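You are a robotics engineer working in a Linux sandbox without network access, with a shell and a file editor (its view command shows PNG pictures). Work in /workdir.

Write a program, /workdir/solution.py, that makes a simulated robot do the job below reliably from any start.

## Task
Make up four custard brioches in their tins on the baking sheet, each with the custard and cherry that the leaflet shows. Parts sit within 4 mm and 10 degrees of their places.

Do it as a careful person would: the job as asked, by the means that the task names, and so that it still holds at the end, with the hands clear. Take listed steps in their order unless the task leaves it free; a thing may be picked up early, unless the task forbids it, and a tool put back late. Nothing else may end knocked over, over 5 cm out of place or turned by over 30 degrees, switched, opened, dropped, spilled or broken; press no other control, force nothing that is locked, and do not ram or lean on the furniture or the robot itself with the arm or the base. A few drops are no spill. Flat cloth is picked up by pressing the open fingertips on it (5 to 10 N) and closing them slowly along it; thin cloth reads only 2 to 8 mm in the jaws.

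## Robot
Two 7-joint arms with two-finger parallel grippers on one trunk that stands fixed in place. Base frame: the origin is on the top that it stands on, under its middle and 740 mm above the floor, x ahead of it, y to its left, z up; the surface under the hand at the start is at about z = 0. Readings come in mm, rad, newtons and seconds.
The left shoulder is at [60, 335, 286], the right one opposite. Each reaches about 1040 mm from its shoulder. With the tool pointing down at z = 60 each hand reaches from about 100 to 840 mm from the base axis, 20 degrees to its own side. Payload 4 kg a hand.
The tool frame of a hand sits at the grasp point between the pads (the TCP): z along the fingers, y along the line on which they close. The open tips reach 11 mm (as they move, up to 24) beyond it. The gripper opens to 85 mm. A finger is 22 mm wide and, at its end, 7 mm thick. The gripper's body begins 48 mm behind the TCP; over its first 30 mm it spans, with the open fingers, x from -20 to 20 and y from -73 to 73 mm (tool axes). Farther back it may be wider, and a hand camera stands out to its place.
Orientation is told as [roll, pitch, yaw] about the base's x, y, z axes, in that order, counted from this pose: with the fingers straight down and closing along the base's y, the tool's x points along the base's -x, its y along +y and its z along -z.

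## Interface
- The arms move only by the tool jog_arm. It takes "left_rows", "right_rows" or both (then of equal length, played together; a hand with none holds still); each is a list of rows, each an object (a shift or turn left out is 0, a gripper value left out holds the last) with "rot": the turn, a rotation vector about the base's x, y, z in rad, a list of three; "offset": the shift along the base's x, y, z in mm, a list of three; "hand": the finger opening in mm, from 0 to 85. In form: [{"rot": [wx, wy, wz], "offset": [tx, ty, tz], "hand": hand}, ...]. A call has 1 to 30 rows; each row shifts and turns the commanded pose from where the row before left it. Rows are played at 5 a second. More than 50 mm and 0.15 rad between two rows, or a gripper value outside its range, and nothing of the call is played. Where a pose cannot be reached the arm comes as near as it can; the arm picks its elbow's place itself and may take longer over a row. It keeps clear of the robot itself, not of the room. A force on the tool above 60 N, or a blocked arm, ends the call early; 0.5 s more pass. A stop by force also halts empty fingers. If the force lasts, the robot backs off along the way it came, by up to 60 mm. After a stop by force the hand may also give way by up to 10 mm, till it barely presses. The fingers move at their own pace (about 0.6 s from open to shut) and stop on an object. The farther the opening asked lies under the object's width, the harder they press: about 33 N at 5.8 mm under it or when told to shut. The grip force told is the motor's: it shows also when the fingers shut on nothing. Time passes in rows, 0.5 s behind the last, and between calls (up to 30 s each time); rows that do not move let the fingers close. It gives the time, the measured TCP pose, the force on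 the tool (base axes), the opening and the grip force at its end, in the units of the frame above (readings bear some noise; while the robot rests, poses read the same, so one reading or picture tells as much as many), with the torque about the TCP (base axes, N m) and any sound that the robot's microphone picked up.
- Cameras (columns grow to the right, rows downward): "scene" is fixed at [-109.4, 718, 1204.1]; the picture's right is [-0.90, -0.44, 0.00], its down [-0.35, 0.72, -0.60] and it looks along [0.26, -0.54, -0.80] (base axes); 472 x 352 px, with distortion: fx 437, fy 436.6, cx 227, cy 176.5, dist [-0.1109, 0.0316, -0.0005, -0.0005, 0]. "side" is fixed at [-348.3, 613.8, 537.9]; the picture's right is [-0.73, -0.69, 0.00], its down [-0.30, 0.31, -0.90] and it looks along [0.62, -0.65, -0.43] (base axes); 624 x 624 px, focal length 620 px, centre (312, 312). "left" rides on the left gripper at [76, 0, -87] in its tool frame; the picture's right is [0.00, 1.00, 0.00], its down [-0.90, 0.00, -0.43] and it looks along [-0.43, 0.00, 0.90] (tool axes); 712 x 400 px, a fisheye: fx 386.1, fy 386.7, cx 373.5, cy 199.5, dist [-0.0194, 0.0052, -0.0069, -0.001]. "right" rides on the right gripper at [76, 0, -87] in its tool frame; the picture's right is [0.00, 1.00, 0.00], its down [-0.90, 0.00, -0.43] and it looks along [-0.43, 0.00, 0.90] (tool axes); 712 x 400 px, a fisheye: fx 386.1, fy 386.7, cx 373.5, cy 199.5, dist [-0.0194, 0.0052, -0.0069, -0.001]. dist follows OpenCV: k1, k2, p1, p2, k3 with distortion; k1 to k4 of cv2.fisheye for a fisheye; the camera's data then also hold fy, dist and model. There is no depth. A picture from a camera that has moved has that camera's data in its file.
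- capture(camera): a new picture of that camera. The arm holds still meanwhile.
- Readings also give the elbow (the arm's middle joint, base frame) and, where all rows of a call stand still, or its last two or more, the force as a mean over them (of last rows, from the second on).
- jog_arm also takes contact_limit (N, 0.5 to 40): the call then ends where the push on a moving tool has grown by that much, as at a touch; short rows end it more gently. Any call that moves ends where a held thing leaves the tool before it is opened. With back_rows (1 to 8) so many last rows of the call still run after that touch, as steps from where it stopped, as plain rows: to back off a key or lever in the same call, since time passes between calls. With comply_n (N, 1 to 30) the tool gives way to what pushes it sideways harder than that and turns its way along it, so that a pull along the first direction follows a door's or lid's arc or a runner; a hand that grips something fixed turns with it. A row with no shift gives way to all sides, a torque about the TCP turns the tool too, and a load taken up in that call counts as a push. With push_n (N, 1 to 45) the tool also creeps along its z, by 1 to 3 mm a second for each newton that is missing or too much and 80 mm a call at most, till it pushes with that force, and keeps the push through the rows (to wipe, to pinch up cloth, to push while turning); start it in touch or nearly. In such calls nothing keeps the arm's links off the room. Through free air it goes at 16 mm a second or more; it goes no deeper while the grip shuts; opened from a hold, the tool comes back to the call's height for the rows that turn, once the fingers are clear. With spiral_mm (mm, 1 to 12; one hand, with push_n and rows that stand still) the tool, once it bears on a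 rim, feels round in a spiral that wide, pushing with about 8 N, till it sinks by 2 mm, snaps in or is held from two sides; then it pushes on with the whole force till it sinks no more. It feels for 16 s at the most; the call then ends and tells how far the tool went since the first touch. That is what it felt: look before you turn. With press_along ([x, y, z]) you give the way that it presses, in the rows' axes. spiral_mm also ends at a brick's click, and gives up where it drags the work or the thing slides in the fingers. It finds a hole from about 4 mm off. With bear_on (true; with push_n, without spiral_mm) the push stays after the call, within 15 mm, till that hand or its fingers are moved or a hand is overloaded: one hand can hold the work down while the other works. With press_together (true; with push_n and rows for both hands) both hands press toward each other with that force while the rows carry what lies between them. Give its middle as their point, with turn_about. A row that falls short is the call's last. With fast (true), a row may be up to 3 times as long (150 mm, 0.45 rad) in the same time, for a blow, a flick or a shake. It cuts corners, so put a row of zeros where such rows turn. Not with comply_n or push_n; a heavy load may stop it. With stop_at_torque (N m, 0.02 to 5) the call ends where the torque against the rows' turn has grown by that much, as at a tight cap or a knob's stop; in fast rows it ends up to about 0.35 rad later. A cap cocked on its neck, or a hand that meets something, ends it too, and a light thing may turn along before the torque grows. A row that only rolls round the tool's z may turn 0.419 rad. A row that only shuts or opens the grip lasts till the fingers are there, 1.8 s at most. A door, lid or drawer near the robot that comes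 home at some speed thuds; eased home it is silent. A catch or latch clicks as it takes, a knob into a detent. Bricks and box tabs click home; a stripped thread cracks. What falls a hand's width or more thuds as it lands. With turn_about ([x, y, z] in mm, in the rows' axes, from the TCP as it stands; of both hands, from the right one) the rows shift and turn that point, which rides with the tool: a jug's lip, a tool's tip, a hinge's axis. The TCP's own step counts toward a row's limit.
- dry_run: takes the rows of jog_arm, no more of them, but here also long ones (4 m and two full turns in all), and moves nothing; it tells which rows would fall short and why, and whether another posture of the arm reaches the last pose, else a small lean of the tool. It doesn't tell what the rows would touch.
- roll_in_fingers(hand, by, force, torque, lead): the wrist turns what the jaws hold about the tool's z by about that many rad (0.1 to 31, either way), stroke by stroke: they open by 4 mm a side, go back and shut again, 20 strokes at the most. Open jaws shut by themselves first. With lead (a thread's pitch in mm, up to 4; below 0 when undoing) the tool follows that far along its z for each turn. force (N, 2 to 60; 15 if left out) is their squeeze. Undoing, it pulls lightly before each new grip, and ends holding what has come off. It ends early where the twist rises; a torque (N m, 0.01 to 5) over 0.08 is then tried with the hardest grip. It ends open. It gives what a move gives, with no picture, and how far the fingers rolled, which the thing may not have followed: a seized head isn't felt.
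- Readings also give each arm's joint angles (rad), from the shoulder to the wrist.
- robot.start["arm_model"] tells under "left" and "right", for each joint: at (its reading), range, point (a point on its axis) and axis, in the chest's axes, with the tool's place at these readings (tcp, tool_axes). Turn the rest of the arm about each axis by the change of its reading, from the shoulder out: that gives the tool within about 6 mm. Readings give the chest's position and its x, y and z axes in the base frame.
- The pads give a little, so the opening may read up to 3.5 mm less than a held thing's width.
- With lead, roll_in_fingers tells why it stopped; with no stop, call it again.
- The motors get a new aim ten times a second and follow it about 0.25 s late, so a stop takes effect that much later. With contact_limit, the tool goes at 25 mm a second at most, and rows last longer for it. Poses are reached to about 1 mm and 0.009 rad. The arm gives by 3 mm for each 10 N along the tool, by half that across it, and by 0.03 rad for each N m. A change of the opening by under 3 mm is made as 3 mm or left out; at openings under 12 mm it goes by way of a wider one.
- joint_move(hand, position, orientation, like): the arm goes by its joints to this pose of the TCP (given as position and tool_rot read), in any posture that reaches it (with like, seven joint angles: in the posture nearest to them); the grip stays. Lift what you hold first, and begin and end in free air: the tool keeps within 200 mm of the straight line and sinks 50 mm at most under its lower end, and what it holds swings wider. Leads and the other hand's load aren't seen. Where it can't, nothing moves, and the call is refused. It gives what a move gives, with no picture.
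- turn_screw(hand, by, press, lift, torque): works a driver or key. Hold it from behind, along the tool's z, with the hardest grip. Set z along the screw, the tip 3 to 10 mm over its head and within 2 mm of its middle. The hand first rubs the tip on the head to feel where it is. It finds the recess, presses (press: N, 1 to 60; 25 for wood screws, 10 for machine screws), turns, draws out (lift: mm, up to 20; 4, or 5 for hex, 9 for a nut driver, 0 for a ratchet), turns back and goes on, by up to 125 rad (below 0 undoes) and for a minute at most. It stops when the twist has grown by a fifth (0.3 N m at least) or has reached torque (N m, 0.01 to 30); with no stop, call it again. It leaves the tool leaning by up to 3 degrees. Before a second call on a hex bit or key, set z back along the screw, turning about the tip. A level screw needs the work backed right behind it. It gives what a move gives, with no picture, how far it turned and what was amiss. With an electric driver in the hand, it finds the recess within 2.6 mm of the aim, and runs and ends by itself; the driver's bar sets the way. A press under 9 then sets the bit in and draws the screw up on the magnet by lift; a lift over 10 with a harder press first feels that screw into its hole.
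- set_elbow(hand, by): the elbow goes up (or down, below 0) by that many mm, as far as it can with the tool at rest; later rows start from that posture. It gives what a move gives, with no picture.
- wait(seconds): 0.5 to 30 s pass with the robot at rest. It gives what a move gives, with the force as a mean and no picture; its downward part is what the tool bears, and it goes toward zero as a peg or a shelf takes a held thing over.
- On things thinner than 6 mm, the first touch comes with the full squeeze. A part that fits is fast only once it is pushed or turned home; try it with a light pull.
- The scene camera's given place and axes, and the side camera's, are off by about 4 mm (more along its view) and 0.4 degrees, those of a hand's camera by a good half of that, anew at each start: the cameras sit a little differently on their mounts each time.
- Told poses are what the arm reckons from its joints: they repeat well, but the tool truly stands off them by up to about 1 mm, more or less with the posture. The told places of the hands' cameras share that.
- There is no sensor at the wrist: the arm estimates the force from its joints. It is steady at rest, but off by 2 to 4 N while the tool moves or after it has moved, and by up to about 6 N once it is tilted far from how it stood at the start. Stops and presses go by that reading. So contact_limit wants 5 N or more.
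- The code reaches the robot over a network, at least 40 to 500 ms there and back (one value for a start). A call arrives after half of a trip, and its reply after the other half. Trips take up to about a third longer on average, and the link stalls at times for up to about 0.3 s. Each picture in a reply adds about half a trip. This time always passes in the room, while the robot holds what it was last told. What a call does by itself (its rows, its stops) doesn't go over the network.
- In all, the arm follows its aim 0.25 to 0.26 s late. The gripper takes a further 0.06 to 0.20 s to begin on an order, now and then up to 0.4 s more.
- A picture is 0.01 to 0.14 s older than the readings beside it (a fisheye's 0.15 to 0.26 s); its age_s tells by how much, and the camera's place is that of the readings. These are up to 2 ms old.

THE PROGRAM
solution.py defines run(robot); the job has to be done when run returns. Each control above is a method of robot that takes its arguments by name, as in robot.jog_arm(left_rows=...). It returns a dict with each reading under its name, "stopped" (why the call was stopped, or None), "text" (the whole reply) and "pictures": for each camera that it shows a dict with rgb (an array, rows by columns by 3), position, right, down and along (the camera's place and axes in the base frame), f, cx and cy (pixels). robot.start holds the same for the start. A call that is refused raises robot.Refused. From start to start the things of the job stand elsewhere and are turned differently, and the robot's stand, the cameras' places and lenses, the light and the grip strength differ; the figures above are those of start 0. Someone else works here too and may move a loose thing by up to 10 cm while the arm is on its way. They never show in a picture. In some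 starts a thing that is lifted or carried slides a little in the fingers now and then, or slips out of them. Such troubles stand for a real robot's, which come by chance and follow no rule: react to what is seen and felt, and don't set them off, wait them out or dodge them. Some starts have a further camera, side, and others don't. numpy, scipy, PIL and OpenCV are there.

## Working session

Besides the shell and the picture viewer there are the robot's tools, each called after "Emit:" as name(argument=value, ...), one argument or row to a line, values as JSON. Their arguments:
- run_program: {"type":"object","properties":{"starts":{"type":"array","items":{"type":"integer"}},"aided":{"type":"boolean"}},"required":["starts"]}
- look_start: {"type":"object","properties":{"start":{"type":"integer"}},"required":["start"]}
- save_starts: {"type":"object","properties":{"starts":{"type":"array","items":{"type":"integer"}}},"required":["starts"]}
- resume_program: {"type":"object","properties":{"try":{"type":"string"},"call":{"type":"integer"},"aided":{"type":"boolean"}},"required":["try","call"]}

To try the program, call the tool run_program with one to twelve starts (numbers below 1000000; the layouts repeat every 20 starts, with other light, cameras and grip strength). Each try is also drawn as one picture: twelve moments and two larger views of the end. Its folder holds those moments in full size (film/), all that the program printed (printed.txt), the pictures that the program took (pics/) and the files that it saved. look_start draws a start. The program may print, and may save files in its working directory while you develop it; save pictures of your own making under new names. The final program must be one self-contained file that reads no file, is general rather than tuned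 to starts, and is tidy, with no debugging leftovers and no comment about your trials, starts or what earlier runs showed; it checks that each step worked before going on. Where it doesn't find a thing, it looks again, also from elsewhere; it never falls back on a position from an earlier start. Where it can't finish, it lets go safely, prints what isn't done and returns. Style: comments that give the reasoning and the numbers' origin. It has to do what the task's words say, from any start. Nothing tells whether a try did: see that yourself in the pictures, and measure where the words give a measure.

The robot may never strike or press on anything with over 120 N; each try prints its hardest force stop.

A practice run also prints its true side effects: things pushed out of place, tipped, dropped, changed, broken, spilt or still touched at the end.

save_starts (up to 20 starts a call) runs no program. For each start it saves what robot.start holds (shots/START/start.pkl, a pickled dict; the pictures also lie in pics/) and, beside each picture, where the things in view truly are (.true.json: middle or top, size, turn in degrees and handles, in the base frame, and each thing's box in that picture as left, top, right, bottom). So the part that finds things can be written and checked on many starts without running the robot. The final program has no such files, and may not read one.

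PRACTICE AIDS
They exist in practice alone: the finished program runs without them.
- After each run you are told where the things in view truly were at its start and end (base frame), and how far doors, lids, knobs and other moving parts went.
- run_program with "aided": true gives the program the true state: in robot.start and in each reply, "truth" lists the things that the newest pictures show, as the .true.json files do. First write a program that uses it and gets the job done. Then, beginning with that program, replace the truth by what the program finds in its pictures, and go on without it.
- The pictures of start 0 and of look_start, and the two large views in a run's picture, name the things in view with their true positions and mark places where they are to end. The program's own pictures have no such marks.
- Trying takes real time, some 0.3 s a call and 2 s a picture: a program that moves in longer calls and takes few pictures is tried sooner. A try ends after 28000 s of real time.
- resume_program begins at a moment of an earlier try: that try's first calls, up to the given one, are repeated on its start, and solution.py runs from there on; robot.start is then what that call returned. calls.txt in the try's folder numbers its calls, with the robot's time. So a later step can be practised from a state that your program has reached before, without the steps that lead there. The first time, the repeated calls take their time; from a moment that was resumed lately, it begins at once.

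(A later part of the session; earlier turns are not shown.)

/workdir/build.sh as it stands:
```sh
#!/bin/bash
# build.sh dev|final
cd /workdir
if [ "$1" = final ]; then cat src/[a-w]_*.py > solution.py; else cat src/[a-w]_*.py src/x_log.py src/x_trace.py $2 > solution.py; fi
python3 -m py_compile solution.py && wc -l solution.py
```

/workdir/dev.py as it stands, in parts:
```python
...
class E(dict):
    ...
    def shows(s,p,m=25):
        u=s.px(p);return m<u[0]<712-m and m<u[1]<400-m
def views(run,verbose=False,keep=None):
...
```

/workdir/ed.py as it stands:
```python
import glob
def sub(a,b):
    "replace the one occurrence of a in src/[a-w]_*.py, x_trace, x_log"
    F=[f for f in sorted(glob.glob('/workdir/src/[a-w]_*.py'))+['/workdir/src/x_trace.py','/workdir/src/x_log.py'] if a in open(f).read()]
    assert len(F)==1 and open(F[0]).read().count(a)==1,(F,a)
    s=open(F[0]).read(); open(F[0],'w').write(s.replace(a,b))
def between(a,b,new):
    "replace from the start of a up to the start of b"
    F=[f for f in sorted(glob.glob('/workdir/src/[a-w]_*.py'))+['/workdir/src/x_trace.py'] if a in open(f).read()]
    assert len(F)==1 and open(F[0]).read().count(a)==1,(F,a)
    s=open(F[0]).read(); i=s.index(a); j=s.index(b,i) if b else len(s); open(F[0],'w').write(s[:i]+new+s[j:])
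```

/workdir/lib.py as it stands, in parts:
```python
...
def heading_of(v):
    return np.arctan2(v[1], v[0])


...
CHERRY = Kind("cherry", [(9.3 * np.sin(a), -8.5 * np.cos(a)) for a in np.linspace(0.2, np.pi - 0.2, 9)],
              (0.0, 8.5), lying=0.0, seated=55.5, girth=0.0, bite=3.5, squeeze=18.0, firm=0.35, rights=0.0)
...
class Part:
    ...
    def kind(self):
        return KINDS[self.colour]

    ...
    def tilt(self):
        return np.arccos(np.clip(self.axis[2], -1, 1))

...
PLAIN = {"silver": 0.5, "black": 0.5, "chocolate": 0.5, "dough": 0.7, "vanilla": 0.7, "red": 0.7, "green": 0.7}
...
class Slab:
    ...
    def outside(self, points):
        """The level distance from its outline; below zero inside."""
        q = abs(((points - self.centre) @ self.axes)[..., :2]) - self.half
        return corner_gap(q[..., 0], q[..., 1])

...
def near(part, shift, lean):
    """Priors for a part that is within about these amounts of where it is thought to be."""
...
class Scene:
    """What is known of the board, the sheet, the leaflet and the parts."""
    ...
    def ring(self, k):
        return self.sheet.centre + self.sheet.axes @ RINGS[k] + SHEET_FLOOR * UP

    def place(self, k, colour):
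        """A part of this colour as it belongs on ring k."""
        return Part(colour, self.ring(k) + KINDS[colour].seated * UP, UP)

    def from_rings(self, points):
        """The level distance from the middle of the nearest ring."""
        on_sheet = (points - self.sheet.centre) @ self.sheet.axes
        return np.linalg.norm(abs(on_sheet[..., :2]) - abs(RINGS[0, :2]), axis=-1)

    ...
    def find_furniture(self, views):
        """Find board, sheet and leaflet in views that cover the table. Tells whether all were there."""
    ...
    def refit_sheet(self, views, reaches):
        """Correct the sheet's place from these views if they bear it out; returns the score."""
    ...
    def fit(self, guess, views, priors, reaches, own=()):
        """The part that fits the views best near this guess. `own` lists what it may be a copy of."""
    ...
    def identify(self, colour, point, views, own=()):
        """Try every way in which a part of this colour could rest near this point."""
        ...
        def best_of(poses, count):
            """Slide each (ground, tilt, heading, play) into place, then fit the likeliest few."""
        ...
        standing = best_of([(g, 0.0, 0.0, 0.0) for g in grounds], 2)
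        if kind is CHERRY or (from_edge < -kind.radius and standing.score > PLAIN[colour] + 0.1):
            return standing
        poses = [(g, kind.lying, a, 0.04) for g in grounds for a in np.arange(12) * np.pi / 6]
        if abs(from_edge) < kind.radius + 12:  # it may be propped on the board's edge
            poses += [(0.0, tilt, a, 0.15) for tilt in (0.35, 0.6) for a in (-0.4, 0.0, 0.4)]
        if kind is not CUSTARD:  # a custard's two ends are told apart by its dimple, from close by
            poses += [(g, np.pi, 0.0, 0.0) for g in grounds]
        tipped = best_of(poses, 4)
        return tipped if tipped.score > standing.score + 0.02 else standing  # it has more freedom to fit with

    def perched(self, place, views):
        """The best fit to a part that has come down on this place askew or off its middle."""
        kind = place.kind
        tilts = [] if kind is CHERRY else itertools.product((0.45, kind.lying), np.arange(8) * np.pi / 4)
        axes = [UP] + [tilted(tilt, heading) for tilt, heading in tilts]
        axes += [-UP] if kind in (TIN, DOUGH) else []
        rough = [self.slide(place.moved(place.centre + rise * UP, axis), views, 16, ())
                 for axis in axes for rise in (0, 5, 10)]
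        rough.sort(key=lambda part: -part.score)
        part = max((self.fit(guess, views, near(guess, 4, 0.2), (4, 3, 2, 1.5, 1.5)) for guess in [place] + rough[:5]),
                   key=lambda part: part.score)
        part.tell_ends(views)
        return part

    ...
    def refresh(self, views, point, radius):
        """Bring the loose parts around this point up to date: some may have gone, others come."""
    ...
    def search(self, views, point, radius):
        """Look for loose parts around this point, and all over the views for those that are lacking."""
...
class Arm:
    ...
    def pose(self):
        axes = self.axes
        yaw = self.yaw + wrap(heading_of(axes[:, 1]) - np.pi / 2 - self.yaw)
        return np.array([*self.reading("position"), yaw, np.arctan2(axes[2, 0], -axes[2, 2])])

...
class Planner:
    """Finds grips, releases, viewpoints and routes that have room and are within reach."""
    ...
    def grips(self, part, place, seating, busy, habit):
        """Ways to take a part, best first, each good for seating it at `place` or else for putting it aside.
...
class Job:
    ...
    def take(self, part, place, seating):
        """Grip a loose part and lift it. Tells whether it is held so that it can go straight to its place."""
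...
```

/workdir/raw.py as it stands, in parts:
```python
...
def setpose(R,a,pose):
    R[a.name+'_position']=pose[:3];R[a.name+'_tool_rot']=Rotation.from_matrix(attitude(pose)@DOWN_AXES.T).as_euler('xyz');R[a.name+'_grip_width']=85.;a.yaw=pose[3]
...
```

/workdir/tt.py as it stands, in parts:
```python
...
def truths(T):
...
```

```bash
cd /workdir && cat ds.py dev.py 2>/dev/null | head -120; ls *.py; cat src/x_log.py src/x_trace.py
```

```text
import pickle,glob,cv2,numpy as np
def load(run,rgb=True):
    L=pickle.load(open(run+'/log.pkl','rb'))
    F=sorted((f for f in glob.glob(run+'/pics/*.png') if '/000_' not in f),key=lambda f:int(f.split('/')[-1].split('_')[0]))
    assert len(L)==len(F),(len(L),len(F))
    for e,f in zip(L,F):
        e['file']=f
        if rgb: e['pic']['rgb']=cv2.imread(f)[...,::-1].copy()
    return L
import ds,glob,cv2,numpy as np,pickle,time
src=''.join(open(f).read() for f in sorted(glob.glob('/workdir/src/[a-w]_*.py')))
import os
if not os.path.exists('/workdir/lib.py') or open('/workdir/lib.py').read()!=src: open('/workdir/lib.py','w').write(src)
from lib import *
def tool(e):
    h=e['cam'];r=e['r'];return np.array(r[h+'_position']),Rotation.from_euler('xyz',r[h+'_tool_rot']).as_matrix()@DOWN_AXES,r[h+'_grip_width']
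class E(dict):
    """log entry; e['v'] builds the View on demand (not cached), e.eye/e.px(p) are cheap"""
    def __missing__(s,k):
        if k=='v': return View(dict(s['pic'],rgb=cv2.imread(s['file'])[...,::-1].copy()),*tool(s),s['lens'])
        raise KeyError(k)
    @property
    def eye(s): return s['pic']['position']
    def px(s,p):
        v=View.__new__(View);v.picture=q=s['pic'];v.eye=q['position'];v.axes=np.array([q['right'],q['down'],q['along']]);return v.project(np.array(p,float))
    def shows(s,p,m=25):
        u=s.px(p);return m<u[0]<712-m and m<u[1]<400-m
def views(run,verbose=False,keep=None):
    L=[E(e) for e in ds.load(run,False) if e['cam'] in('left','right')]
    f=run+'/lens.pkl'
    try: M={h:Lens(*m) for h,m in pickle.load(open('/tmp/lens_'+run.split('/')[-1],'rb')).items()}
    except Exception:
        for e in L: e['lens']=Lens(np.zeros(6),np.zeros(2))
        M={h:calibrate([e['v'] for e in [e for e in L if e['cam']==h and tool(e)[2]>60][:6]]) for h in ('left','right')}
        pickle.dump({h:(m.mount,m.cast) for h,m in M.items()},open('/tmp/lens_'+run.split('/')[-1],'wb'))
    if verbose: print(run[-7:],{h:((m.mount*[1,1,1,1e3,1e3,1e3]).round(1),m.cast.round(2)) for h,m in M.items()})
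    for e in L: e['lens']=M[e['cam']]
    return [e for e in L if keep is None or keep(e)]
def draw(v,edges,im=None,S=1,col=(0,255,0)):
    if im is None: im=cv2.resize(v.picture['rgb'][...,::-1],None,fx=S,fy=S,interpolation=cv2.INTER_CUBIC)
    for u in v.project(edges): cv2.circle(im,tuple(((u+0.5)*S).astype(int)),1,col,-1)
    return im
def sheetpic(ims,cols,out):
    ims=list(ims)
    while len(ims)%cols: ims.append(ims[0]*0)
    cv2.imwrite(out,np.vstack([np.hstack(ims[i:i+cols]) for i in range(0,len(ims),cols)]))
bench.py
crops.py
dev.py
ds.py
ed.py
endpics.py
errs.py
faces.py
grips.py
held.py
held2.py
lib.py
mos.py
moves.py
raw.py
slides.py
slips.py
solution.py
t1.py
t10.py
t11.py
t12.py
t13.py
t14.py
t15.py
t16.py
t17.py
t18.py
t19.py
t2.py
t20.py
t21.py
t22.py
t23.py
t24.py
t25.py
t26.py
t27.py
t28.py
t29.py
t3.py
t30.py
t31.py
t32.py
t33.py
t34.py
t35.py
t4.py
t40.py
t41.py
t42.py
t43.py
t44.py
t45.py
t5.py
t6.py
t7.py
t8.py
t9.py
t_col.py
t_cus.py
t_fing.py
tab.py
tt.py
verdict.py
worst.py


# ======================= dev only =======================
import pickle, time, traceback
LOGF=open('log.txt','w')
def log(*a):
    print(*a,file=LOGF); LOGF.flush()
def rr(v,n=1): return np.round(np.array(v,float),n).tolist()
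class Proxy:
    def __init__(s,robot):
        s.r=robot; s.start=robot.start; s.Refused=robot.Refused; s.last=dict(robot.start); s.log=[]; s.truth=robot.start.get('truth'); s.n=0; s.tag=''
    def __getattr__(s,name):
        f=getattr(s.r,name)
        def g(**k):
            s.n+=1
            try: r=f(**k)
            except s.Refused as e:
                log('   REFUSED',name,e); raise
            if name=='capture':
                h=k['camera'];p=r['pictures'][h]; s.truth=r.get('truth')
                s.log.append({'cam':h,'tag':s.tag,'n':s.n,'pic':{a:v for a,v in p.items() if a!='rgb'},'r':{a:v for a,v in s.last.items() if a not in('pictures','text','truth','arm_model')},'truth':r.get('truth'),'pose':np.zeros(5)})
                pickle.dump(s.log,open('log.pkl','wb'))
            elif name=='dry_run':
                if 'fall short' in r['text']: log('   #%d dry:'%s.n,r['text'][:200])
            else:
                s.last.update(r)
                extra=[l for l in r['text'].split('\n') if 'sound' in l.lower() or 'heard' in l.lower() or 'short' in l.lower()]
                if r['stopped'] or extra: log('   #%d %s STOP'%(s.n,name),r['stopped'],extra)
            return r
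        return g

_run=run
_P=None
def _fmt(x):
    if isinstance(x,Part): return '%s@%s t%d az%d s%.2f'%(x,rr(x.centre),np.degrees(x.tilt),np.degrees(heading_of(x.axis)),x.score)
    if isinstance(x,Stance): return '%s %s o%d c%.1f'%(x.arm.name,rr(x.pose,2),x.opening,x.cost)
    if isinstance(x,np.ndarray): return str(rr(x,2))
    if isinstance(x,(list,tuple)): return '[%d]'%len(x)
    if isinstance(x,float): return '%.2f'%x
    if isinstance(x,(View,)) or hasattr(x,'__next__'): return ''
    return str(x)
_depth=[0]
def _trace(cls,name,after=None,enter=True,tag=False):
    f=getattr(cls,name)
    def g(self,*a,**k):
        if enter: log(' '*_depth[0]+'#%d t%.0f %s'%(_P.n,_P.last['time_s'],name),*[_fmt(x) for x in a])
        old=_P.tag
        if tag: _P.tag=name
        _depth[0]+=1
        try: r=f(self,*a,**k)
        except Setback as e:
            if not getattr(e,'logged',0): log(' '*_depth[0]+'!! SETBACK',e); e.logged=1
            raise
        finally: _depth[0]-=1; _P.tag=old
        txt=after and after(self,r,*a)
        if txt: log(' '*_depth[0]+' %s ->'%name,txt)
        return r
    setattr(cls,name,g)
def _true(p):
    T=[t for t in (_P.truth or []) if p.kind.name.split()[0] in t['name'] and (p.kind is DOUGH or p.colour in t['name'])]
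    if not T: return ''
    t=min(T,key=lambda t:np.linalg.norm(np.array(t['centre'])-p.centre))
    return ' [true err %s tilt %d]'%(rr(p.centre-t['centre']),t['tilt'])
for _n in('advance','recover','check_sheet','park','leave','finish'): _trace(Job,_n,tag=True)
_trace(Job,'survey',lambda s,r:str(r)+''.join('\n      '+_fmt(p) for p in s.scene.loose),tag=True)
_trace(Job,'take',tag=True)
_trace(Job,'examine',lambda s,r,p:_fmt(p)+_true(p),tag=True)
_trace(Arm,'firmness',lambda s,r:'w%.1f f%.2f'%(s.opening,r),enter=False)
_trace(Job,'close_on',lambda s,r,p,g:'w%.1f f%.1f'%(s.arm.opening,s.arm.reading('grip_force')),tag=True)
_trace(Job,'set_down',lambda s,r,g:'miss %s'%rr(s.arm.pose-g.pose,2),tag=True)
def _inhand(s,v):
    p=s.scene.held
    T=[t for t in (_P.truth or []) if p.kind.name.split()[0] in t['name'] and (p.kind is DOUGH or p.colour in t['name'])]
    if not T: return ''
    t=min(T,key=lambda t:np.linalg.norm(np.array(t['centre'])-p.centre))
    return ' TRUE %s tilt %d vs %d'%(rr((t['centre']-v.tool_at)@v.tool_axes),t['tilt'],np.degrees(p.tilt))
_trace(Job,'measure_load',lambda s,r,v:'load %s %s seen %s s%.2f w%.1f f%.1f'%(rr(s.load.centre),rr(s.load.axis,2),rr((_fits[-1].centre-v.tool_at)@v.tool_axes),_fits[-1].score,s.arm.opening,s.arm.reading('grip_force'))+_inhand(s,v),enter=False)
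_trace(Scene,'refresh',lambda s,r,v,pt,rad:'; '.join(_fmt(p)+_true(p) for p in s.loose if np.linalg.norm((p.centre-pt)[:2])<rad)+' lacking '+str({c:s.lacking(c) for c in KINDS if s.lacking(c)}),enter=False)
_trace(Scene,'refit_sheet',lambda s,r,*a:'%.2f %s %.1f'%(r,rr(s.sheet.centre[:2]),np.degrees(s.sheet.heading)),enter=False)
_fits=[]
_fit=Scene.fit
def _fit2(s,*a,**k):
    r=_fit(s,*a,**k); _fits.append(r); del _fits[:-2]; return r
Scene.fit=_fit2
_ct=Scene.check_top
def _ct2(s,k,v):
    del _fits[:]; return _ct(s,k,v)
Scene.check_top=_ct2
_trace(Scene,'check_top',lambda s,r,k,v:'%s %s n%d off %s s%.2f tilt %.1f s%.2f'%(r,_fits[0],len(v),rr((_fits[0].centre-s.ring(k))[:2]),_fits[0].score,np.degrees(_fits[-1].tilt),_fits[-1].score)+_true(_fits[0]),enter=False)
_trace(Scene,'perched',lambda s,r,*a:_fmt(r)+_true(r),enter=False)
_trace(Part,'tell_ends',lambda s,r,v:_fmt(s)+_true(s)+' '+' '.join('%.2f/%+.2f'%(-9 if s.dimple(w) is None else s.dimple(w),unit(w.eye-s.centre)@s.axis) for w in v) if s.kind is CUSTARD else '',enter=False)
def run(robot):
    global _P
    _P=Proxy(robot)
    try: _run(_P)
    except BaseException:
        log(traceback.format_exc()); raise
    finally:
        log('END calls',_P.n,'pics',len(_P.log),'time',_P.last['time_s'],'cpu',time.process_time())
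_trace(Planner,'in_the_way',lambda s,r,*a:'pile '+str(r and _fmt(r[-1])),enter=False)
```

```bash
cd /workdir && cat t44.py | head -40; cat tt.py | head -40; cat > t50.py <<'EOF'
from dev import *
import sys
run='runs/026_start716'
L=views(run)
for i,e in enumerate(L):
    if 100<e['n']<250: print(i,e['n'],e['tag'],e['cam'],np.round(e.eye), [ (np.round(t['centre']).tolist(),t['tilt']) for t in e['truth'] if 'silver' in t['name']])
EOF
python3 t50.py
```

```text
from raw import *
S,L=pickle.load(open('/tmp/s713.pkl','rb'))
part=[p for p in S.loose if p.colour=='chocolate' and p.centre[0]<200][0]
S.loose=[p for p in S.loose if p.kind is CHERRY]+[part]
for k in range(4): S.stacks[k]=[S.place(k,c) for c in RECIPES[k][:3 if k<3 else 2]]
R={};arms=[Arm(None,R,x) for x in('left','right')];P=Planner(S,arms);arm=arms[1]
for a in arms: setpose(R,a,a.rest)
part.centre=np.array([169,-367.5,12.2]);part.axis=tilted(np.radians(89),np.radians(5));kind=part.kind
waist=part.centre+kind.girth*part.axis
for pitch in np.arange(1,7)*.15:
  for across,bite in((0,3.5),(0,.5),(-6,3.5),(6,3.5),(-9,3.5),(9,3.5)):
    pose=pose_with([across,0,tip_reach(kind.squeeze)-bite],waist,np.radians(5),pitch)
    pts,ex=P.bulk(pose,51)
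    print('%.2f'%pitch,across,bite,arm.reaches(pose),'span %.0f'%np.linalg.norm(arm.wrist(pose)),[round(P.room(pose,o,ignore=[part]),1) for o in(24.9,37,51)],[round(P.room(shifted(pose,h*UP),51),1) for h in(9,20,35,55)],'robot %.0f'%(S.robot_gap(pts)-ex).min(),[(round(p,2),round(c,1)) for p,c in leaving_pitches(part.in_frame(pose[:3],attitude(pose)),False)][:3])
# helpers for tests against truth
from dev import *
import os
RUNS=['runs/006_start%d'%k for k in (21,26,28,31,33,36)]
def kind_of(n):
    if 'tin' in n: return TIN,n.split()[0]
    if 'dough' in n: return DOUGH,'dough'
    if 'custard' in n: return CUSTARD,n.split()[1]
    if 'cherry' in n: return CHERRY,n.split()[0]
    return None,None
def truths(T):
    out=[]
    for t in T:
        k,c=kind_of(t['name'])
        if k: 
            p=Part(c,np.array(t['centre'],float),UP.copy()); p.t=t
            if t['tilt']==0: p.centre[2]=t['foot_top_z'][0]+k.half
            out.append(p)
    return out
def compare(S,T,verbose=True):
    P=truths(T);used=set();bad=0
    for p in P:
        c=[q for q in S.parts if q.colour==p.colour and np.linalg.norm((q.centre-p.centre)[:2])<15]
        if not c: print('   MISSING',p,p.centre,p.t['tilt']);bad+=1;continue
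        q=c[0];used.add(q);err=q.centre-p.centre
        odd=np.linalg.norm(err)>2.5 or abs(np.degrees(q.tilt)-p.t['tilt']%180)>8
        if odd or (verbose and (p.t['tilt'] or q.score<PLAIN[q.colour])): print('   %s %-18s'%('BAD' if odd else '   ',p),p.centre,'err',err.round(1),'tilt %d/%d az %d score %.2f'%(np.degrees(q.tilt),p.t['tilt'],np.degrees(np.arctan2(q.axis[1],q.axis[0])),q.score))
    for q in S.parts:
        if q not in used and not(q.colour=='green' and q.score>.7): print('   EXTRA',q,q.centre.round(),'tilt %d score %.2f'%(np.degrees(q.tilt),q.score))
24 113 leave right [317. -74. 157.] [([271.0, 60.0, 29.0], 0), ([396.0, 27.0, 32.0], 12)]
25 117 check_sheet right [242.  52. 272.] [([271.0, 60.0, 29.0], 0), ([396.0, 27.0, 32.0], 12)]
26 120 check_sheet right [269. -14. 273.] [([271.0, 60.0, 29.0], 0), ([396.0, 27.0, 32.0], 12)]
27 123 check_sheet right [295. -78. 272.] [([271.0, 60.0, 29.0], 0), ([396.0, 27.0, 32.0], 12)]
28 126 take right [333.  -9. 163.] [([271.0, 60.0, 29.0], 0), ([396.0, 27.0, 32.0], 12)]
29 130 examine right [333.  73. 221.] [([271.0, 60.0, 29.0], 0), ([396.0, 27.0, 32.0], 12)]
30 133 examine right [362.   8. 222.] [([271.0, 60.0, 29.0], 0), ([396.0, 27.0, 32.0], 12)]
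31 136 examine right [388. -57. 222.] [([271.0, 60.0, 29.0], 0), ([396.0, 27.0, 32.0], 12)]
32 140 check_sheet right [242.  51. 273.] [([271.0, 60.0, 29.0], 0), ([396.0, 27.0, 32.0], 12)]
33 143 check_sheet right [269. -15. 272.] [([271.0, 60.0, 29.0], 0), ([396.0, 27.0, 32.0], 12)]
34 146 check_sheet right [295. -78. 272.] [([271.0, 60.0, 29.0], 0), ([396.0, 27.0, 32.0], 12)]
35 149 take right [334.  -9. 164.] [([271.0, 60.0, 29.0], 0), ([396.0, 27.0, 32.0], 12)]
36 153 examine right [335.  72. 221.] [([271.0, 60.0, 29.0], 0), ([396.0, 27.0, 32.0], 12)]
37 156 examine right [362.   8. 222.] [([271.0, 60.0, 29.0], 0), ([396.0, 27.0, 32.0], 12)]
38 159 examine right [388. -57. 221.] [([271.0, 60.0, 29.0], 0), ([396.0, 27.0, 32.0], 12)]
39 163 check_sheet right [243.  51. 272.] [([271.0, 60.0, 29.0], 0), ([396.0, 27.0, 32.0], 12)]
40 166 check_sheet right [269. -13. 272.] [([271.0, 60.0, 29.0], 0), ([396.0, 27.0, 32.0], 12)]
41 169 check_sheet right [296. -78. 272.] [([271.0, 60.0, 29.0], 0), ([396.0, 27.0, 32.0], 12)]
42 172 examine right [338.  76. 230.] [([271.0, 60.0, 29.0], 0), ([396.0, 27.0, 32.0], 12)]
43 175 examine right [365.  12. 225.] [([271.0, 60.0, 29.0], 0), ([396.0, 27.0, 32.0], 12)]
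44 178 examine right [391. -53. 223.] [([271.0, 60.0, 29.0], 0), ([396.0, 27.0, 32.0], 12)]
45 182 check_sheet right [242.  52. 273.] [([271.0, 60.0, 29.0], 0), ([396.0, 27.0, 32.0], 12)]
46 185 check_sheet right [269. -14. 272.] [([271.0, 60.0, 29.0], 0), ([396.0, 27.0, 32.0], 12)]
47 188 check_sheet right [296. -77. 272.] [([271.0, 60.0, 29.0], 0), ([396.0, 27.0, 32.0], 12)]
48 191 take right [333. -12. 163.] [([271.0, 60.0, 29.0], 0), ([396.0, 27.0, 32.0], 12)]
49 195 examine right [334.  73. 221.] [([271.0, 60.0, 29.0], 0), ([396.0, 27.0, 32.0], 12)]
50 198 examine right [362.   6. 221.] [([271.0, 60.0, 29.0], 0), ([396.0, 27.0, 32.0], 12)]
51 201 examine right [389. -57. 221.] [([271.0, 60.0, 29.0], 0), ([396.0, 27.0, 32.0], 12)]
52 205 check_sheet right [242.  51. 272.] [([271.0, 60.0, 29.0], 0), ([396.0, 27.0, 32.0], 12)]
53 208 check_sheet right [269. -13. 272.] [([271.0, 60.0, 29.0], 0), ([396.0, 27.0, 32.0], 12)]
54 211 check_sheet right [295. -79. 272.] [([271.0, 60.0, 29.0], 0), ([396.0, 27.0, 32.0], 12)]
55 214 examine right [338.  76. 231.] [([271.0, 60.0, 29.0], 0), ([396.0, 27.0, 32.0], 12)]
56 217 examine right [364.  12. 225.] [([271.0, 60.0, 29.0], 0), ([396.0, 27.0, 32.0], 12)]
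57 220 examine right [391. -54. 223.] [([271.0, 60.0, 29.0], 0), ([396.0, 27.0, 32.0], 12)]
58 223 take right [334. -11. 161.] [([271.0, 60.0, 29.0], 0), ([396.0, 27.0, 32.0], 12)]
59 226 take right [293.   8. 136.] [([271.0, 60.0, 29.0], 0), ([396.0, 27.0, 32.0], 12)]
60 230 check_sheet right [265.  78. 272.] [([271.0, 60.0, 29.0], 0), ([396.0, 27.0, 32.0], 12)]
61 233 check_sheet right [264.   9. 272.] [([271.0, 60.0, 29.0], 0), ([396.0, 27.0, 32.0], 12)]
62 236 check_sheet right [265. -62. 272.] [([271.0, 60.0, 29.0], 0), ([396.0, 27.0, 32.0], 12)]
63 239 take right [332.  -8. 161.] [([271.0, 60.0, 29.0], 0), ([396.0, 27.0, 32.0], 12)]
```

```bash
cd /workdir && cp -r src old/src_026 && python3 - <<'EOF'
from ed import sub,between
sub('''        tipped = best_of(poses, 4)
        return tipped if tipped.score > standing.score + 0.02 else standing  # it has more freedom to fit with

    def perched(self, place, views):
        """The best fit to a part that has come down on this place askew or off its middle."""
''','''        fits = [(standing, 0.0), (best_of(poses, 4), 0.02)]  # with more freedom to fit, it has to fit better
        if len(views) > 1 and not self.untouched and self.sheet.outside(point) < kind.radius:
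            fits.append((self.perched(standing, views, own), 0.06))  # fallen, and propped on the rim or a ring
        return max(fits, key=lambda fit: fit[0].score - fit[1])[0]

    def perched(self, place, views, own=()):
        """The best fit to a part that has come down on this place askew or off its middle."""
''')
sub('''axis), views, 16, ())''','''axis), views, 16, own)''')
sub('''        part = max((self.fit(guess, views, near(guess, 4, 0.2), (4, 3, 2, 1.5, 1.5)) for guess in [place] + rough[:5]),
                   key=lambda part: part.score)
''','''        fits = [self.fit(guess, views, near(guess, 4, 0.2), (4, 3, 2, 1.5, 1.5), own) for guess in [place] + rough[:5]]
        part = max(fits, key=lambda part: part.score)
''')
EOF
cat > t51.py <<'EOF'
# identify() on parts that truly lie on/at the sheet off their seats: with and without the propped fit
from tt import *
import sys,multiprocessing as mp
def one(run):
    out=[]
    try: L=views(run)
    except Exception as ex: return ['%s unreadable %s'%(run,ex)]
    S=None;seen=set()
    for i in range(12,len(L)-2):
        g=L[i:i+3]
        if g[0]['tag'] not in('examine','check_sheet','recover') or any(e['tag']!=g[0]['tag'] for e in g) or g[2]['n']-g[0]['n']>9 or not g[0]['truth']: continue
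        if S is None:
            S=Scene();S.find_furniture([e['v'] for e in L[:12]]);S.untouched=False
        T=g[2]['truth'];sh=[t for t in T if 'sheet' in t['name']]
        if sh and np.linalg.norm(np.array(sh[0]['centre'][:2])-S.sheet.centre[:2])>4: continue
        P=truths(T)
        for p in P:
            if p.kind is CHERRY or S.sheet.outside(p.centre)>p.kind.radius or S.from_rings(p.centre)<22: continue
            key=(p.colour,tuple(np.round(p.centre)),g[0]['tag'])
            if key in seen or not all(e.shows(p.centre) for e in g): continue
            seen.add(key)
            S.loose=[];S.stacks=[[q for q in P if q is not p and q.t['tilt']<5 and np.linalg.norm((q.centre-S.ring(k))[:2])<6] for k in range(4)]
            V=[e['v'] for e in g];res=[]
            for u in(True,False):
                S.untouched=u;t0=time.time()
                q=S.identify(p.colour,np.array([*p.centre[:2],25.])+[2,-2,0],V)
                res.append('err %s tilt %3d s%.2f %.1fs'%((q.centre-p.t['centre']).round(0),np.degrees(q.tilt),q.score,time.time()-t0))
            out.append('%s #%d %s %-9s %s t%d | old %s | new %s'%(run[5:],g[0]['n'],g[0]['tag'][:4],p.colour,np.round(p.t['centre']),p.t['tilt'],*res) if res[0][:-5]!=res[1][:-5] else '%s #%d %s %-9s t%d same %s'%(run[5:],g[0]['n'],g[0]['tag'][:4],p.colour,p.t['tilt'],res[1]))
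    return out
if __name__=='__main__':
    R=sorted(sum((glob.glob('runs/%s_*'%k) for k in('020','021','022','023','026')),[]))
    with mp.Pool(os.cpu_count()) as pool:
        for o in pool.imap(one,R):
            for l in o: print(l,flush=True)
EOF
nproc; python3 -c "import dev" && OMP_NUM_THREADS=1 timeout 570 python3 t51.py
```

```text
2
021_start603 #465 chec chocolate t90 same err [ 0. -0. -1.] tilt   0 s0.66 0.0s
021_start603 #478 exam chocolate t90 same err [-0.  1.  0.] tilt  89 s0.73 0.5s
021_start603 #842 chec chocolate [421.  83.  29.] t90 | old err [-1. -0.  0.] tilt  89 s0.73 0.3s | new err [ 0. -1. -2.] tilt  88 s0.79 0.4s
021_start603 #860 exam chocolate [421.  83.  29.] t90 | old err [-0.  0. -0.] tilt  89 s0.72 0.3s | new err [-0. -0. -2.] tilt  87 s0.80 0.5s
022_start602 #548 chec chocolate t0 same err [-1. -1.  0.] tilt   0 s0.80 0.0s
022_start603 #501 chec chocolate t90 same err [-0.  0.  0.] tilt  90 s0.81 0.3s
022_start603 #510 exam chocolate [435. 127.  29.] t90 | old err [1. 0. 0.] tilt  89 s0.69 0.3s | new err [ 1. -0.  1.] tilt  82 s0.76 0.5s
022_start633 #1184 chec vanilla   t180 same err [1. 1. 1.] tilt   0 s0.85 0.0s
022_start633 #1197 exam vanilla   t180 same err [1. 1. 1.] tilt   0 s0.82 0.0s
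023_start602 #567 chec chocolate t0 same err [-1. -1.  0.] tilt   0 s0.77 0.0s
023_start603 #490 chec chocolate t90 same err [ 0. -2. -2.] tilt   0 s0.61 0.0s
023_start627 #114 chec black     t0 same err [ 1. -0. -6.] tilt   0 s0.64 0.0s
026_start716 #117 chec silver    [396.  27.  32.] t12 | old err [9. 2. 6.] tilt  63 s0.48 0.3s | new err [ 1.  1. -2.] tilt  11 s0.72 0.4s
026_start716 #130 exam silver    [396.  27.  32.] t12 | old err [ 2. -1. -3.] tilt   0 s0.48 0.3s | new err [ 0.  0. -0.] tilt  12 s0.71 0.5s
```

```bash
cd /workdir && python3 - <<'EOF'
from ed import sub,between
sub('''        fits = [(standing, 0.0), (best_of(poses, 4), 0.02)]  # with more freedom to fit, it has to fit better
        if len(views) > 1 and not self.untouched and self.sheet.outside(point) < kind.radius:
            fits.append((self.perched(standing, views, own), 0.06))  # fallen, and propped on the rim or a ring
        return max(fits, key=lambda fit: fit[0].score - fit[1])[0]
''','''        tipped = best_of(poses, 4)
        best = tipped if tipped.score > standing.score + 0.02 else standing  # it has more freedom to fit with
        # What has fallen may be propped on the sheet's rim or on a ring, at any tilt. So free a fit
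        # needs two views, and counts only if it is plainly borne out where the others are not.
        fallen = not self.untouched and self.sheet.outside(point) < kind.radius
        if fallen and len(views) > 1 and best.score < PLAIN[colour] + 0.1:
            propped = self.perched(standing, views, own)
            if propped.score > max(best.score, PLAIN[colour]) + 0.06:
                return propped
        return best
''')
EOF
cat > t52.py <<'EOF'
# replay take() of the propped tin: refresh/track/grips
from tt import *
L=views('runs/026_start716')
S=Scene();S.find_furniture([e['v'] for e in L[:12]]);S.search([e['v'] for e in L[:12]],S.board.centre,np.inf)
S.loose=[p for p in S.loose if p.colour!='silver'];S.stacks[0]=[S.place(0,'silver')];S.untouched=False
def show(tag): print(tag,[(str(p),p.centre.round(1),int(np.degrees(p.tilt)),int(np.degrees(heading_of(p.axis))),round(p.score,2)) for p in S.loose if S.sheet.outside(p.centre)<30])
V=[e['v'] for e in L[25:28]];S.refit_sheet(V,(5,3,2,1.5));S.refresh(V,S.sheet.centre,200);show('check')
p=[p for p in S.loose if p.colour=='silver'][0]
for i in (28,35,48,58,59,63): S.refresh([L[i]['v']],p.centre,80);show('take %d'%i)
from raw import setpose
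R={};arms=[Arm(None,R,x) for x in('left','right')];P=Planner(S,arms)
for a in arms: setpose(R,a,a.rest)
for seat in(True,False):
    for g in itertools.islice(P.grips(p,S.place(1,'silver'),seat,arms[1],.03),3): print(seat,g.arm.name,g.pose.round(2),g.opening,round(g.cost,1))
EOF
python3 t52.py; awk 'length>120' src/[a-w]_*.py
```

```text
check [('silver tin', array([397. ,  27.6,  30.6]), 11, -58, np.float64(0.72))]
take 28 [('silver tin', array([396. ,  26.7,  32.2]), 11, -56, np.float64(0.74))]
take 35 [('silver tin', array([396.4,  26.6,  32.3]), 12, -52, np.float64(0.76))]
take 48 [('silver tin', array([396.2,  26.3,  32.3]), 12, -54, np.float64(0.76))]
take 58 [('silver tin', array([396. ,  26.9,  32.3]), 12, -53, np.float64(0.74))]
take 59 [('silver tin', array([394.8,  27.5,  32.5]), 12, -44, np.float64(0.62))]
take 63 [('silver tin', array([396. ,  27.2,  32.3]), 12, -52, np.float64(0.76))]
True right [ 3.9854e+02  2.3830e+01  5.5000e+01 -9.2000e-01  1.5000e-01] 82.8 0.5
True right [397.53  25.16  55.12  -0.92   0.  ] 82.8 0.7
True left [ 3.9854e+02  2.3830e+01  5.5000e+01 -9.2000e-01  1.5000e-01] 82.8 0.7
False right [397.53  25.16  52.12  -0.92   0.  ] 82.8 1.0
False left [ 3.9827e+02  2.4190e+01  5.2030e+01 -9.2000e-01  1.5000e-01] 82.8 1.0
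False right [ 3.9827e+02  2.4190e+01  5.2030e+01 -9.2000e-01  1.5000e-01] 82.8 1.1
```

```bash
cd /workdir && grep -n -B14 -A22 "didn't get hold" runs/026_start716/log.txt | cut -c1-230; cat src/x_drop.py
```

```text
469-   set_down -> miss [-0.09, 0.16, -0.07, 0.0, -0.01]
470-   check_top -> True red cherry n1 off [0.4, -0.6] s0.92 tilt 0.0 s0.92 [true err [0.7, -0.1, 0.0] tilt 0]
471-#1015 t1040 advance 2
472- #1015 t1040 take green cherry@[213.4, -169.7, 20.3] t0 az-162 s0.97 green cherry@[372.2, 58.5, 72.0] t0 az0 s0.00 True
473-   refresh -> green cherry@[211.8, -169.9, 20.3] t0 az114 s0.98 [true err [-0.2, 0.1, -0.7] tilt 0] lacking {}
474-  #1021 t1045 close_on green cherry@[211.8, -169.9, 20.3] t0 az114 s0.98 left [211.77, -169.86, 40.91, -0.52, 0.0] o44 c0.4
475-    firmness -> w18.0 f0.10
476-    firmness -> w18.0 f0.08
477-    firmness -> w18.0 f0.05
478-    firmness -> w18.0 f0.03
479-    firmness -> w16.8 f0.10
480-    firmness -> w16.0 f0.00
481-    firmness -> w16.0 f0.05
482-    firmness -> w14.8 f0.03
483:   !! SETBACK the fingers didn't get hold of the green cherry
484-#1063 t1093 recover 2
485-   perched -> green cherry@[269.6, -40.1, 71.1] t0 az38 s0.00 [true err [-22.4, 145.9, 50.1] tilt 0]
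486-  refresh -> green cherry@[270.6, -235.6, 20.3] t0 az24 s0.98 [true err [-21.4, -49.6, -0.7] tilt 0]; green cherry@[291.8, -186.2, 20.3] t0 az138 s0.91 [true err [-0.2, -0.2, -0.7] tilt 0] lacking {}
487-#1074 t1100 advance 2
488- #1074 t1100 take green cherry@[291.8, -186.2, 20.3] t0 az138 s0.91 green cherry@[372.2, 58.5, 72.0] t0 az0 s0.00 True
489-   refresh -> green cherry@[270.7, -235.3, 20.3] t0 az95 s0.96 [true err [-21.3, -49.3, -0.7] tilt 0]; green cherry@[292.2, -186.1, 20.3] t0 az141 s0.97 [true err [0.2, -0.1, -0.7] tilt 0] lacking {}
490-  #1079 t1104 close_on green cherry@[292.2, -186.1, 20.3] t0 az141 s0.97 left [292.21, -186.13, 40.91, -0.52, 0.0] o44 c0.4
491-    firmness -> w18.5 f0.70
492-   close_on -> w18.5 f0.9
493- #1085 t1112 leave 2 True
494-   measure_load -> load [-0.0, 0.0, 20.5] [-0.0, 0.0, -1.0] seen [-0.1, -0.0, 20.4] s0.96 w18.5 f0.7 TRUE [0.2, -0.7, 20.4] tilt 1 vs 0
495-    tell_ends -> chocolate custard@[372.7, 56.2, 58.0] t0 az-177 s0.49 [true err [0.7, -0.8, -0.0] tilt 0] 
496-   check_top -> True chocolate custard n1 off [0.5, -2.3] s0.49 tilt 0.0 s0.49 [true err [0.7, -0.8, -0.0] tilt 0]
497-  #1091 t1116 set_down left [372.37, 57.22, 94.47, -0.52, -0.0] o44 c0.2
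498-   set_down -> miss [-0.17, 0.08, -0.57, -0.0, -0.0]
499-   check_top -> True green cherry n1 off [-0.4, -1.8] s0.93 tilt 0.0 s0.93 [true err [-0.2, -0.3, 0.0] tilt 0]
500-#1099 t1124 advance 3
501- #1099 t1124 take green cherry@[270.7, -235.3, 20.3] t0 az95 s0.96 green cherry@[270.3, -39.6, 72.0] t0 az0 s0.00 True
502-   refresh -> green cherry@[271.2, -235.8, 20.3] t0 az144 s0.98 [true err [-100.8, -292.8, -51.7] tilt 0] lacking {}
503-  #1105 t1130 close_on green cherry@[271.2, -235.8, 20.3] t0 az144 s0.98 left [271.23, -235.76, 40.91, -0.52, 0.0] o44 c0.4
504-    firmness -> w18.5 f0.45
505-    firmness -> w18.5 f0.53

# dev stress: let go of the load now and then, to exercise the recovery
_job=[]
_init=Job.__init__
def _init2(s,robot):
    _init(s,robot); _job.append(s)
    s.rng=np.random.default_rng(int(abs(robot.start['left_position'][0]*10+robot.start['right_position'][1]*100)))
    s.drop_at=set(s.rng.choice(np.arange(1,19),3,replace=False).tolist()); s.picks=0; s.drop_in=None
    log('drops at',s.drop_at)
Job.__init__=_init2
_co=Job.close_on
def _co2(s,p,g):
    _co(s,p,g); s.picks+=1
    s.drop_in=int(s.rng.choice([0,1,1])) if s.picks in s.drop_at else None
Job.close_on=_co2
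_jog=Arm.jog
def _jog2(s,rows,**o):
    j=_job[0]
    if j.grip and j.drop_in is not None and not o and any(np.linalg.norm(r.get('offset',[0]))>2 for r in rows):
        if j.drop_in==0:
            j.drop_in=None; k=int(j.rng.integers(1,len(rows)+1)); q=j.load.kind.squeeze
            _jog(s,rows[:k]+[{'hand':q+12},{'hand':q}])
            log('      DROP',j.load,rr(s.pose))
            return 'the held thing left the tool'
        j.drop_in-=1
    return _jog(s,rows,**o)
Arm.jog=_jog2
_adv=Job.advance
def _adv2(s,k):
    if not hasattr(s,'shift_at'): s.shift_at=int(s.rng.integers(1,7)) if s.rng.random()<0.3 else -1
    if s.picks==s.shift_at:
        s.shift_at=-1; old=s.scene.sheet; s.scene.sheet=Slab(old.centre+[-20,35,0],old.heading+0.05,old.half); s.scene._carry_stacks(old); log('      FAKE SHIFT')
    return _adv(s,k)
Job.advance=_adv2
```

```bash
cd /workdir && ./build.sh final && cp solution.py old/solution_027.py && cp -r src old/src_027 && grep -n -i -E "truth|debug|open\(|pickle|trial|run [0-9]" solution.py; python3 -m pyflakes solution.py 2>&1 | head
```

```text
1969 solution.py
python3.13: No module named pyflakes
```

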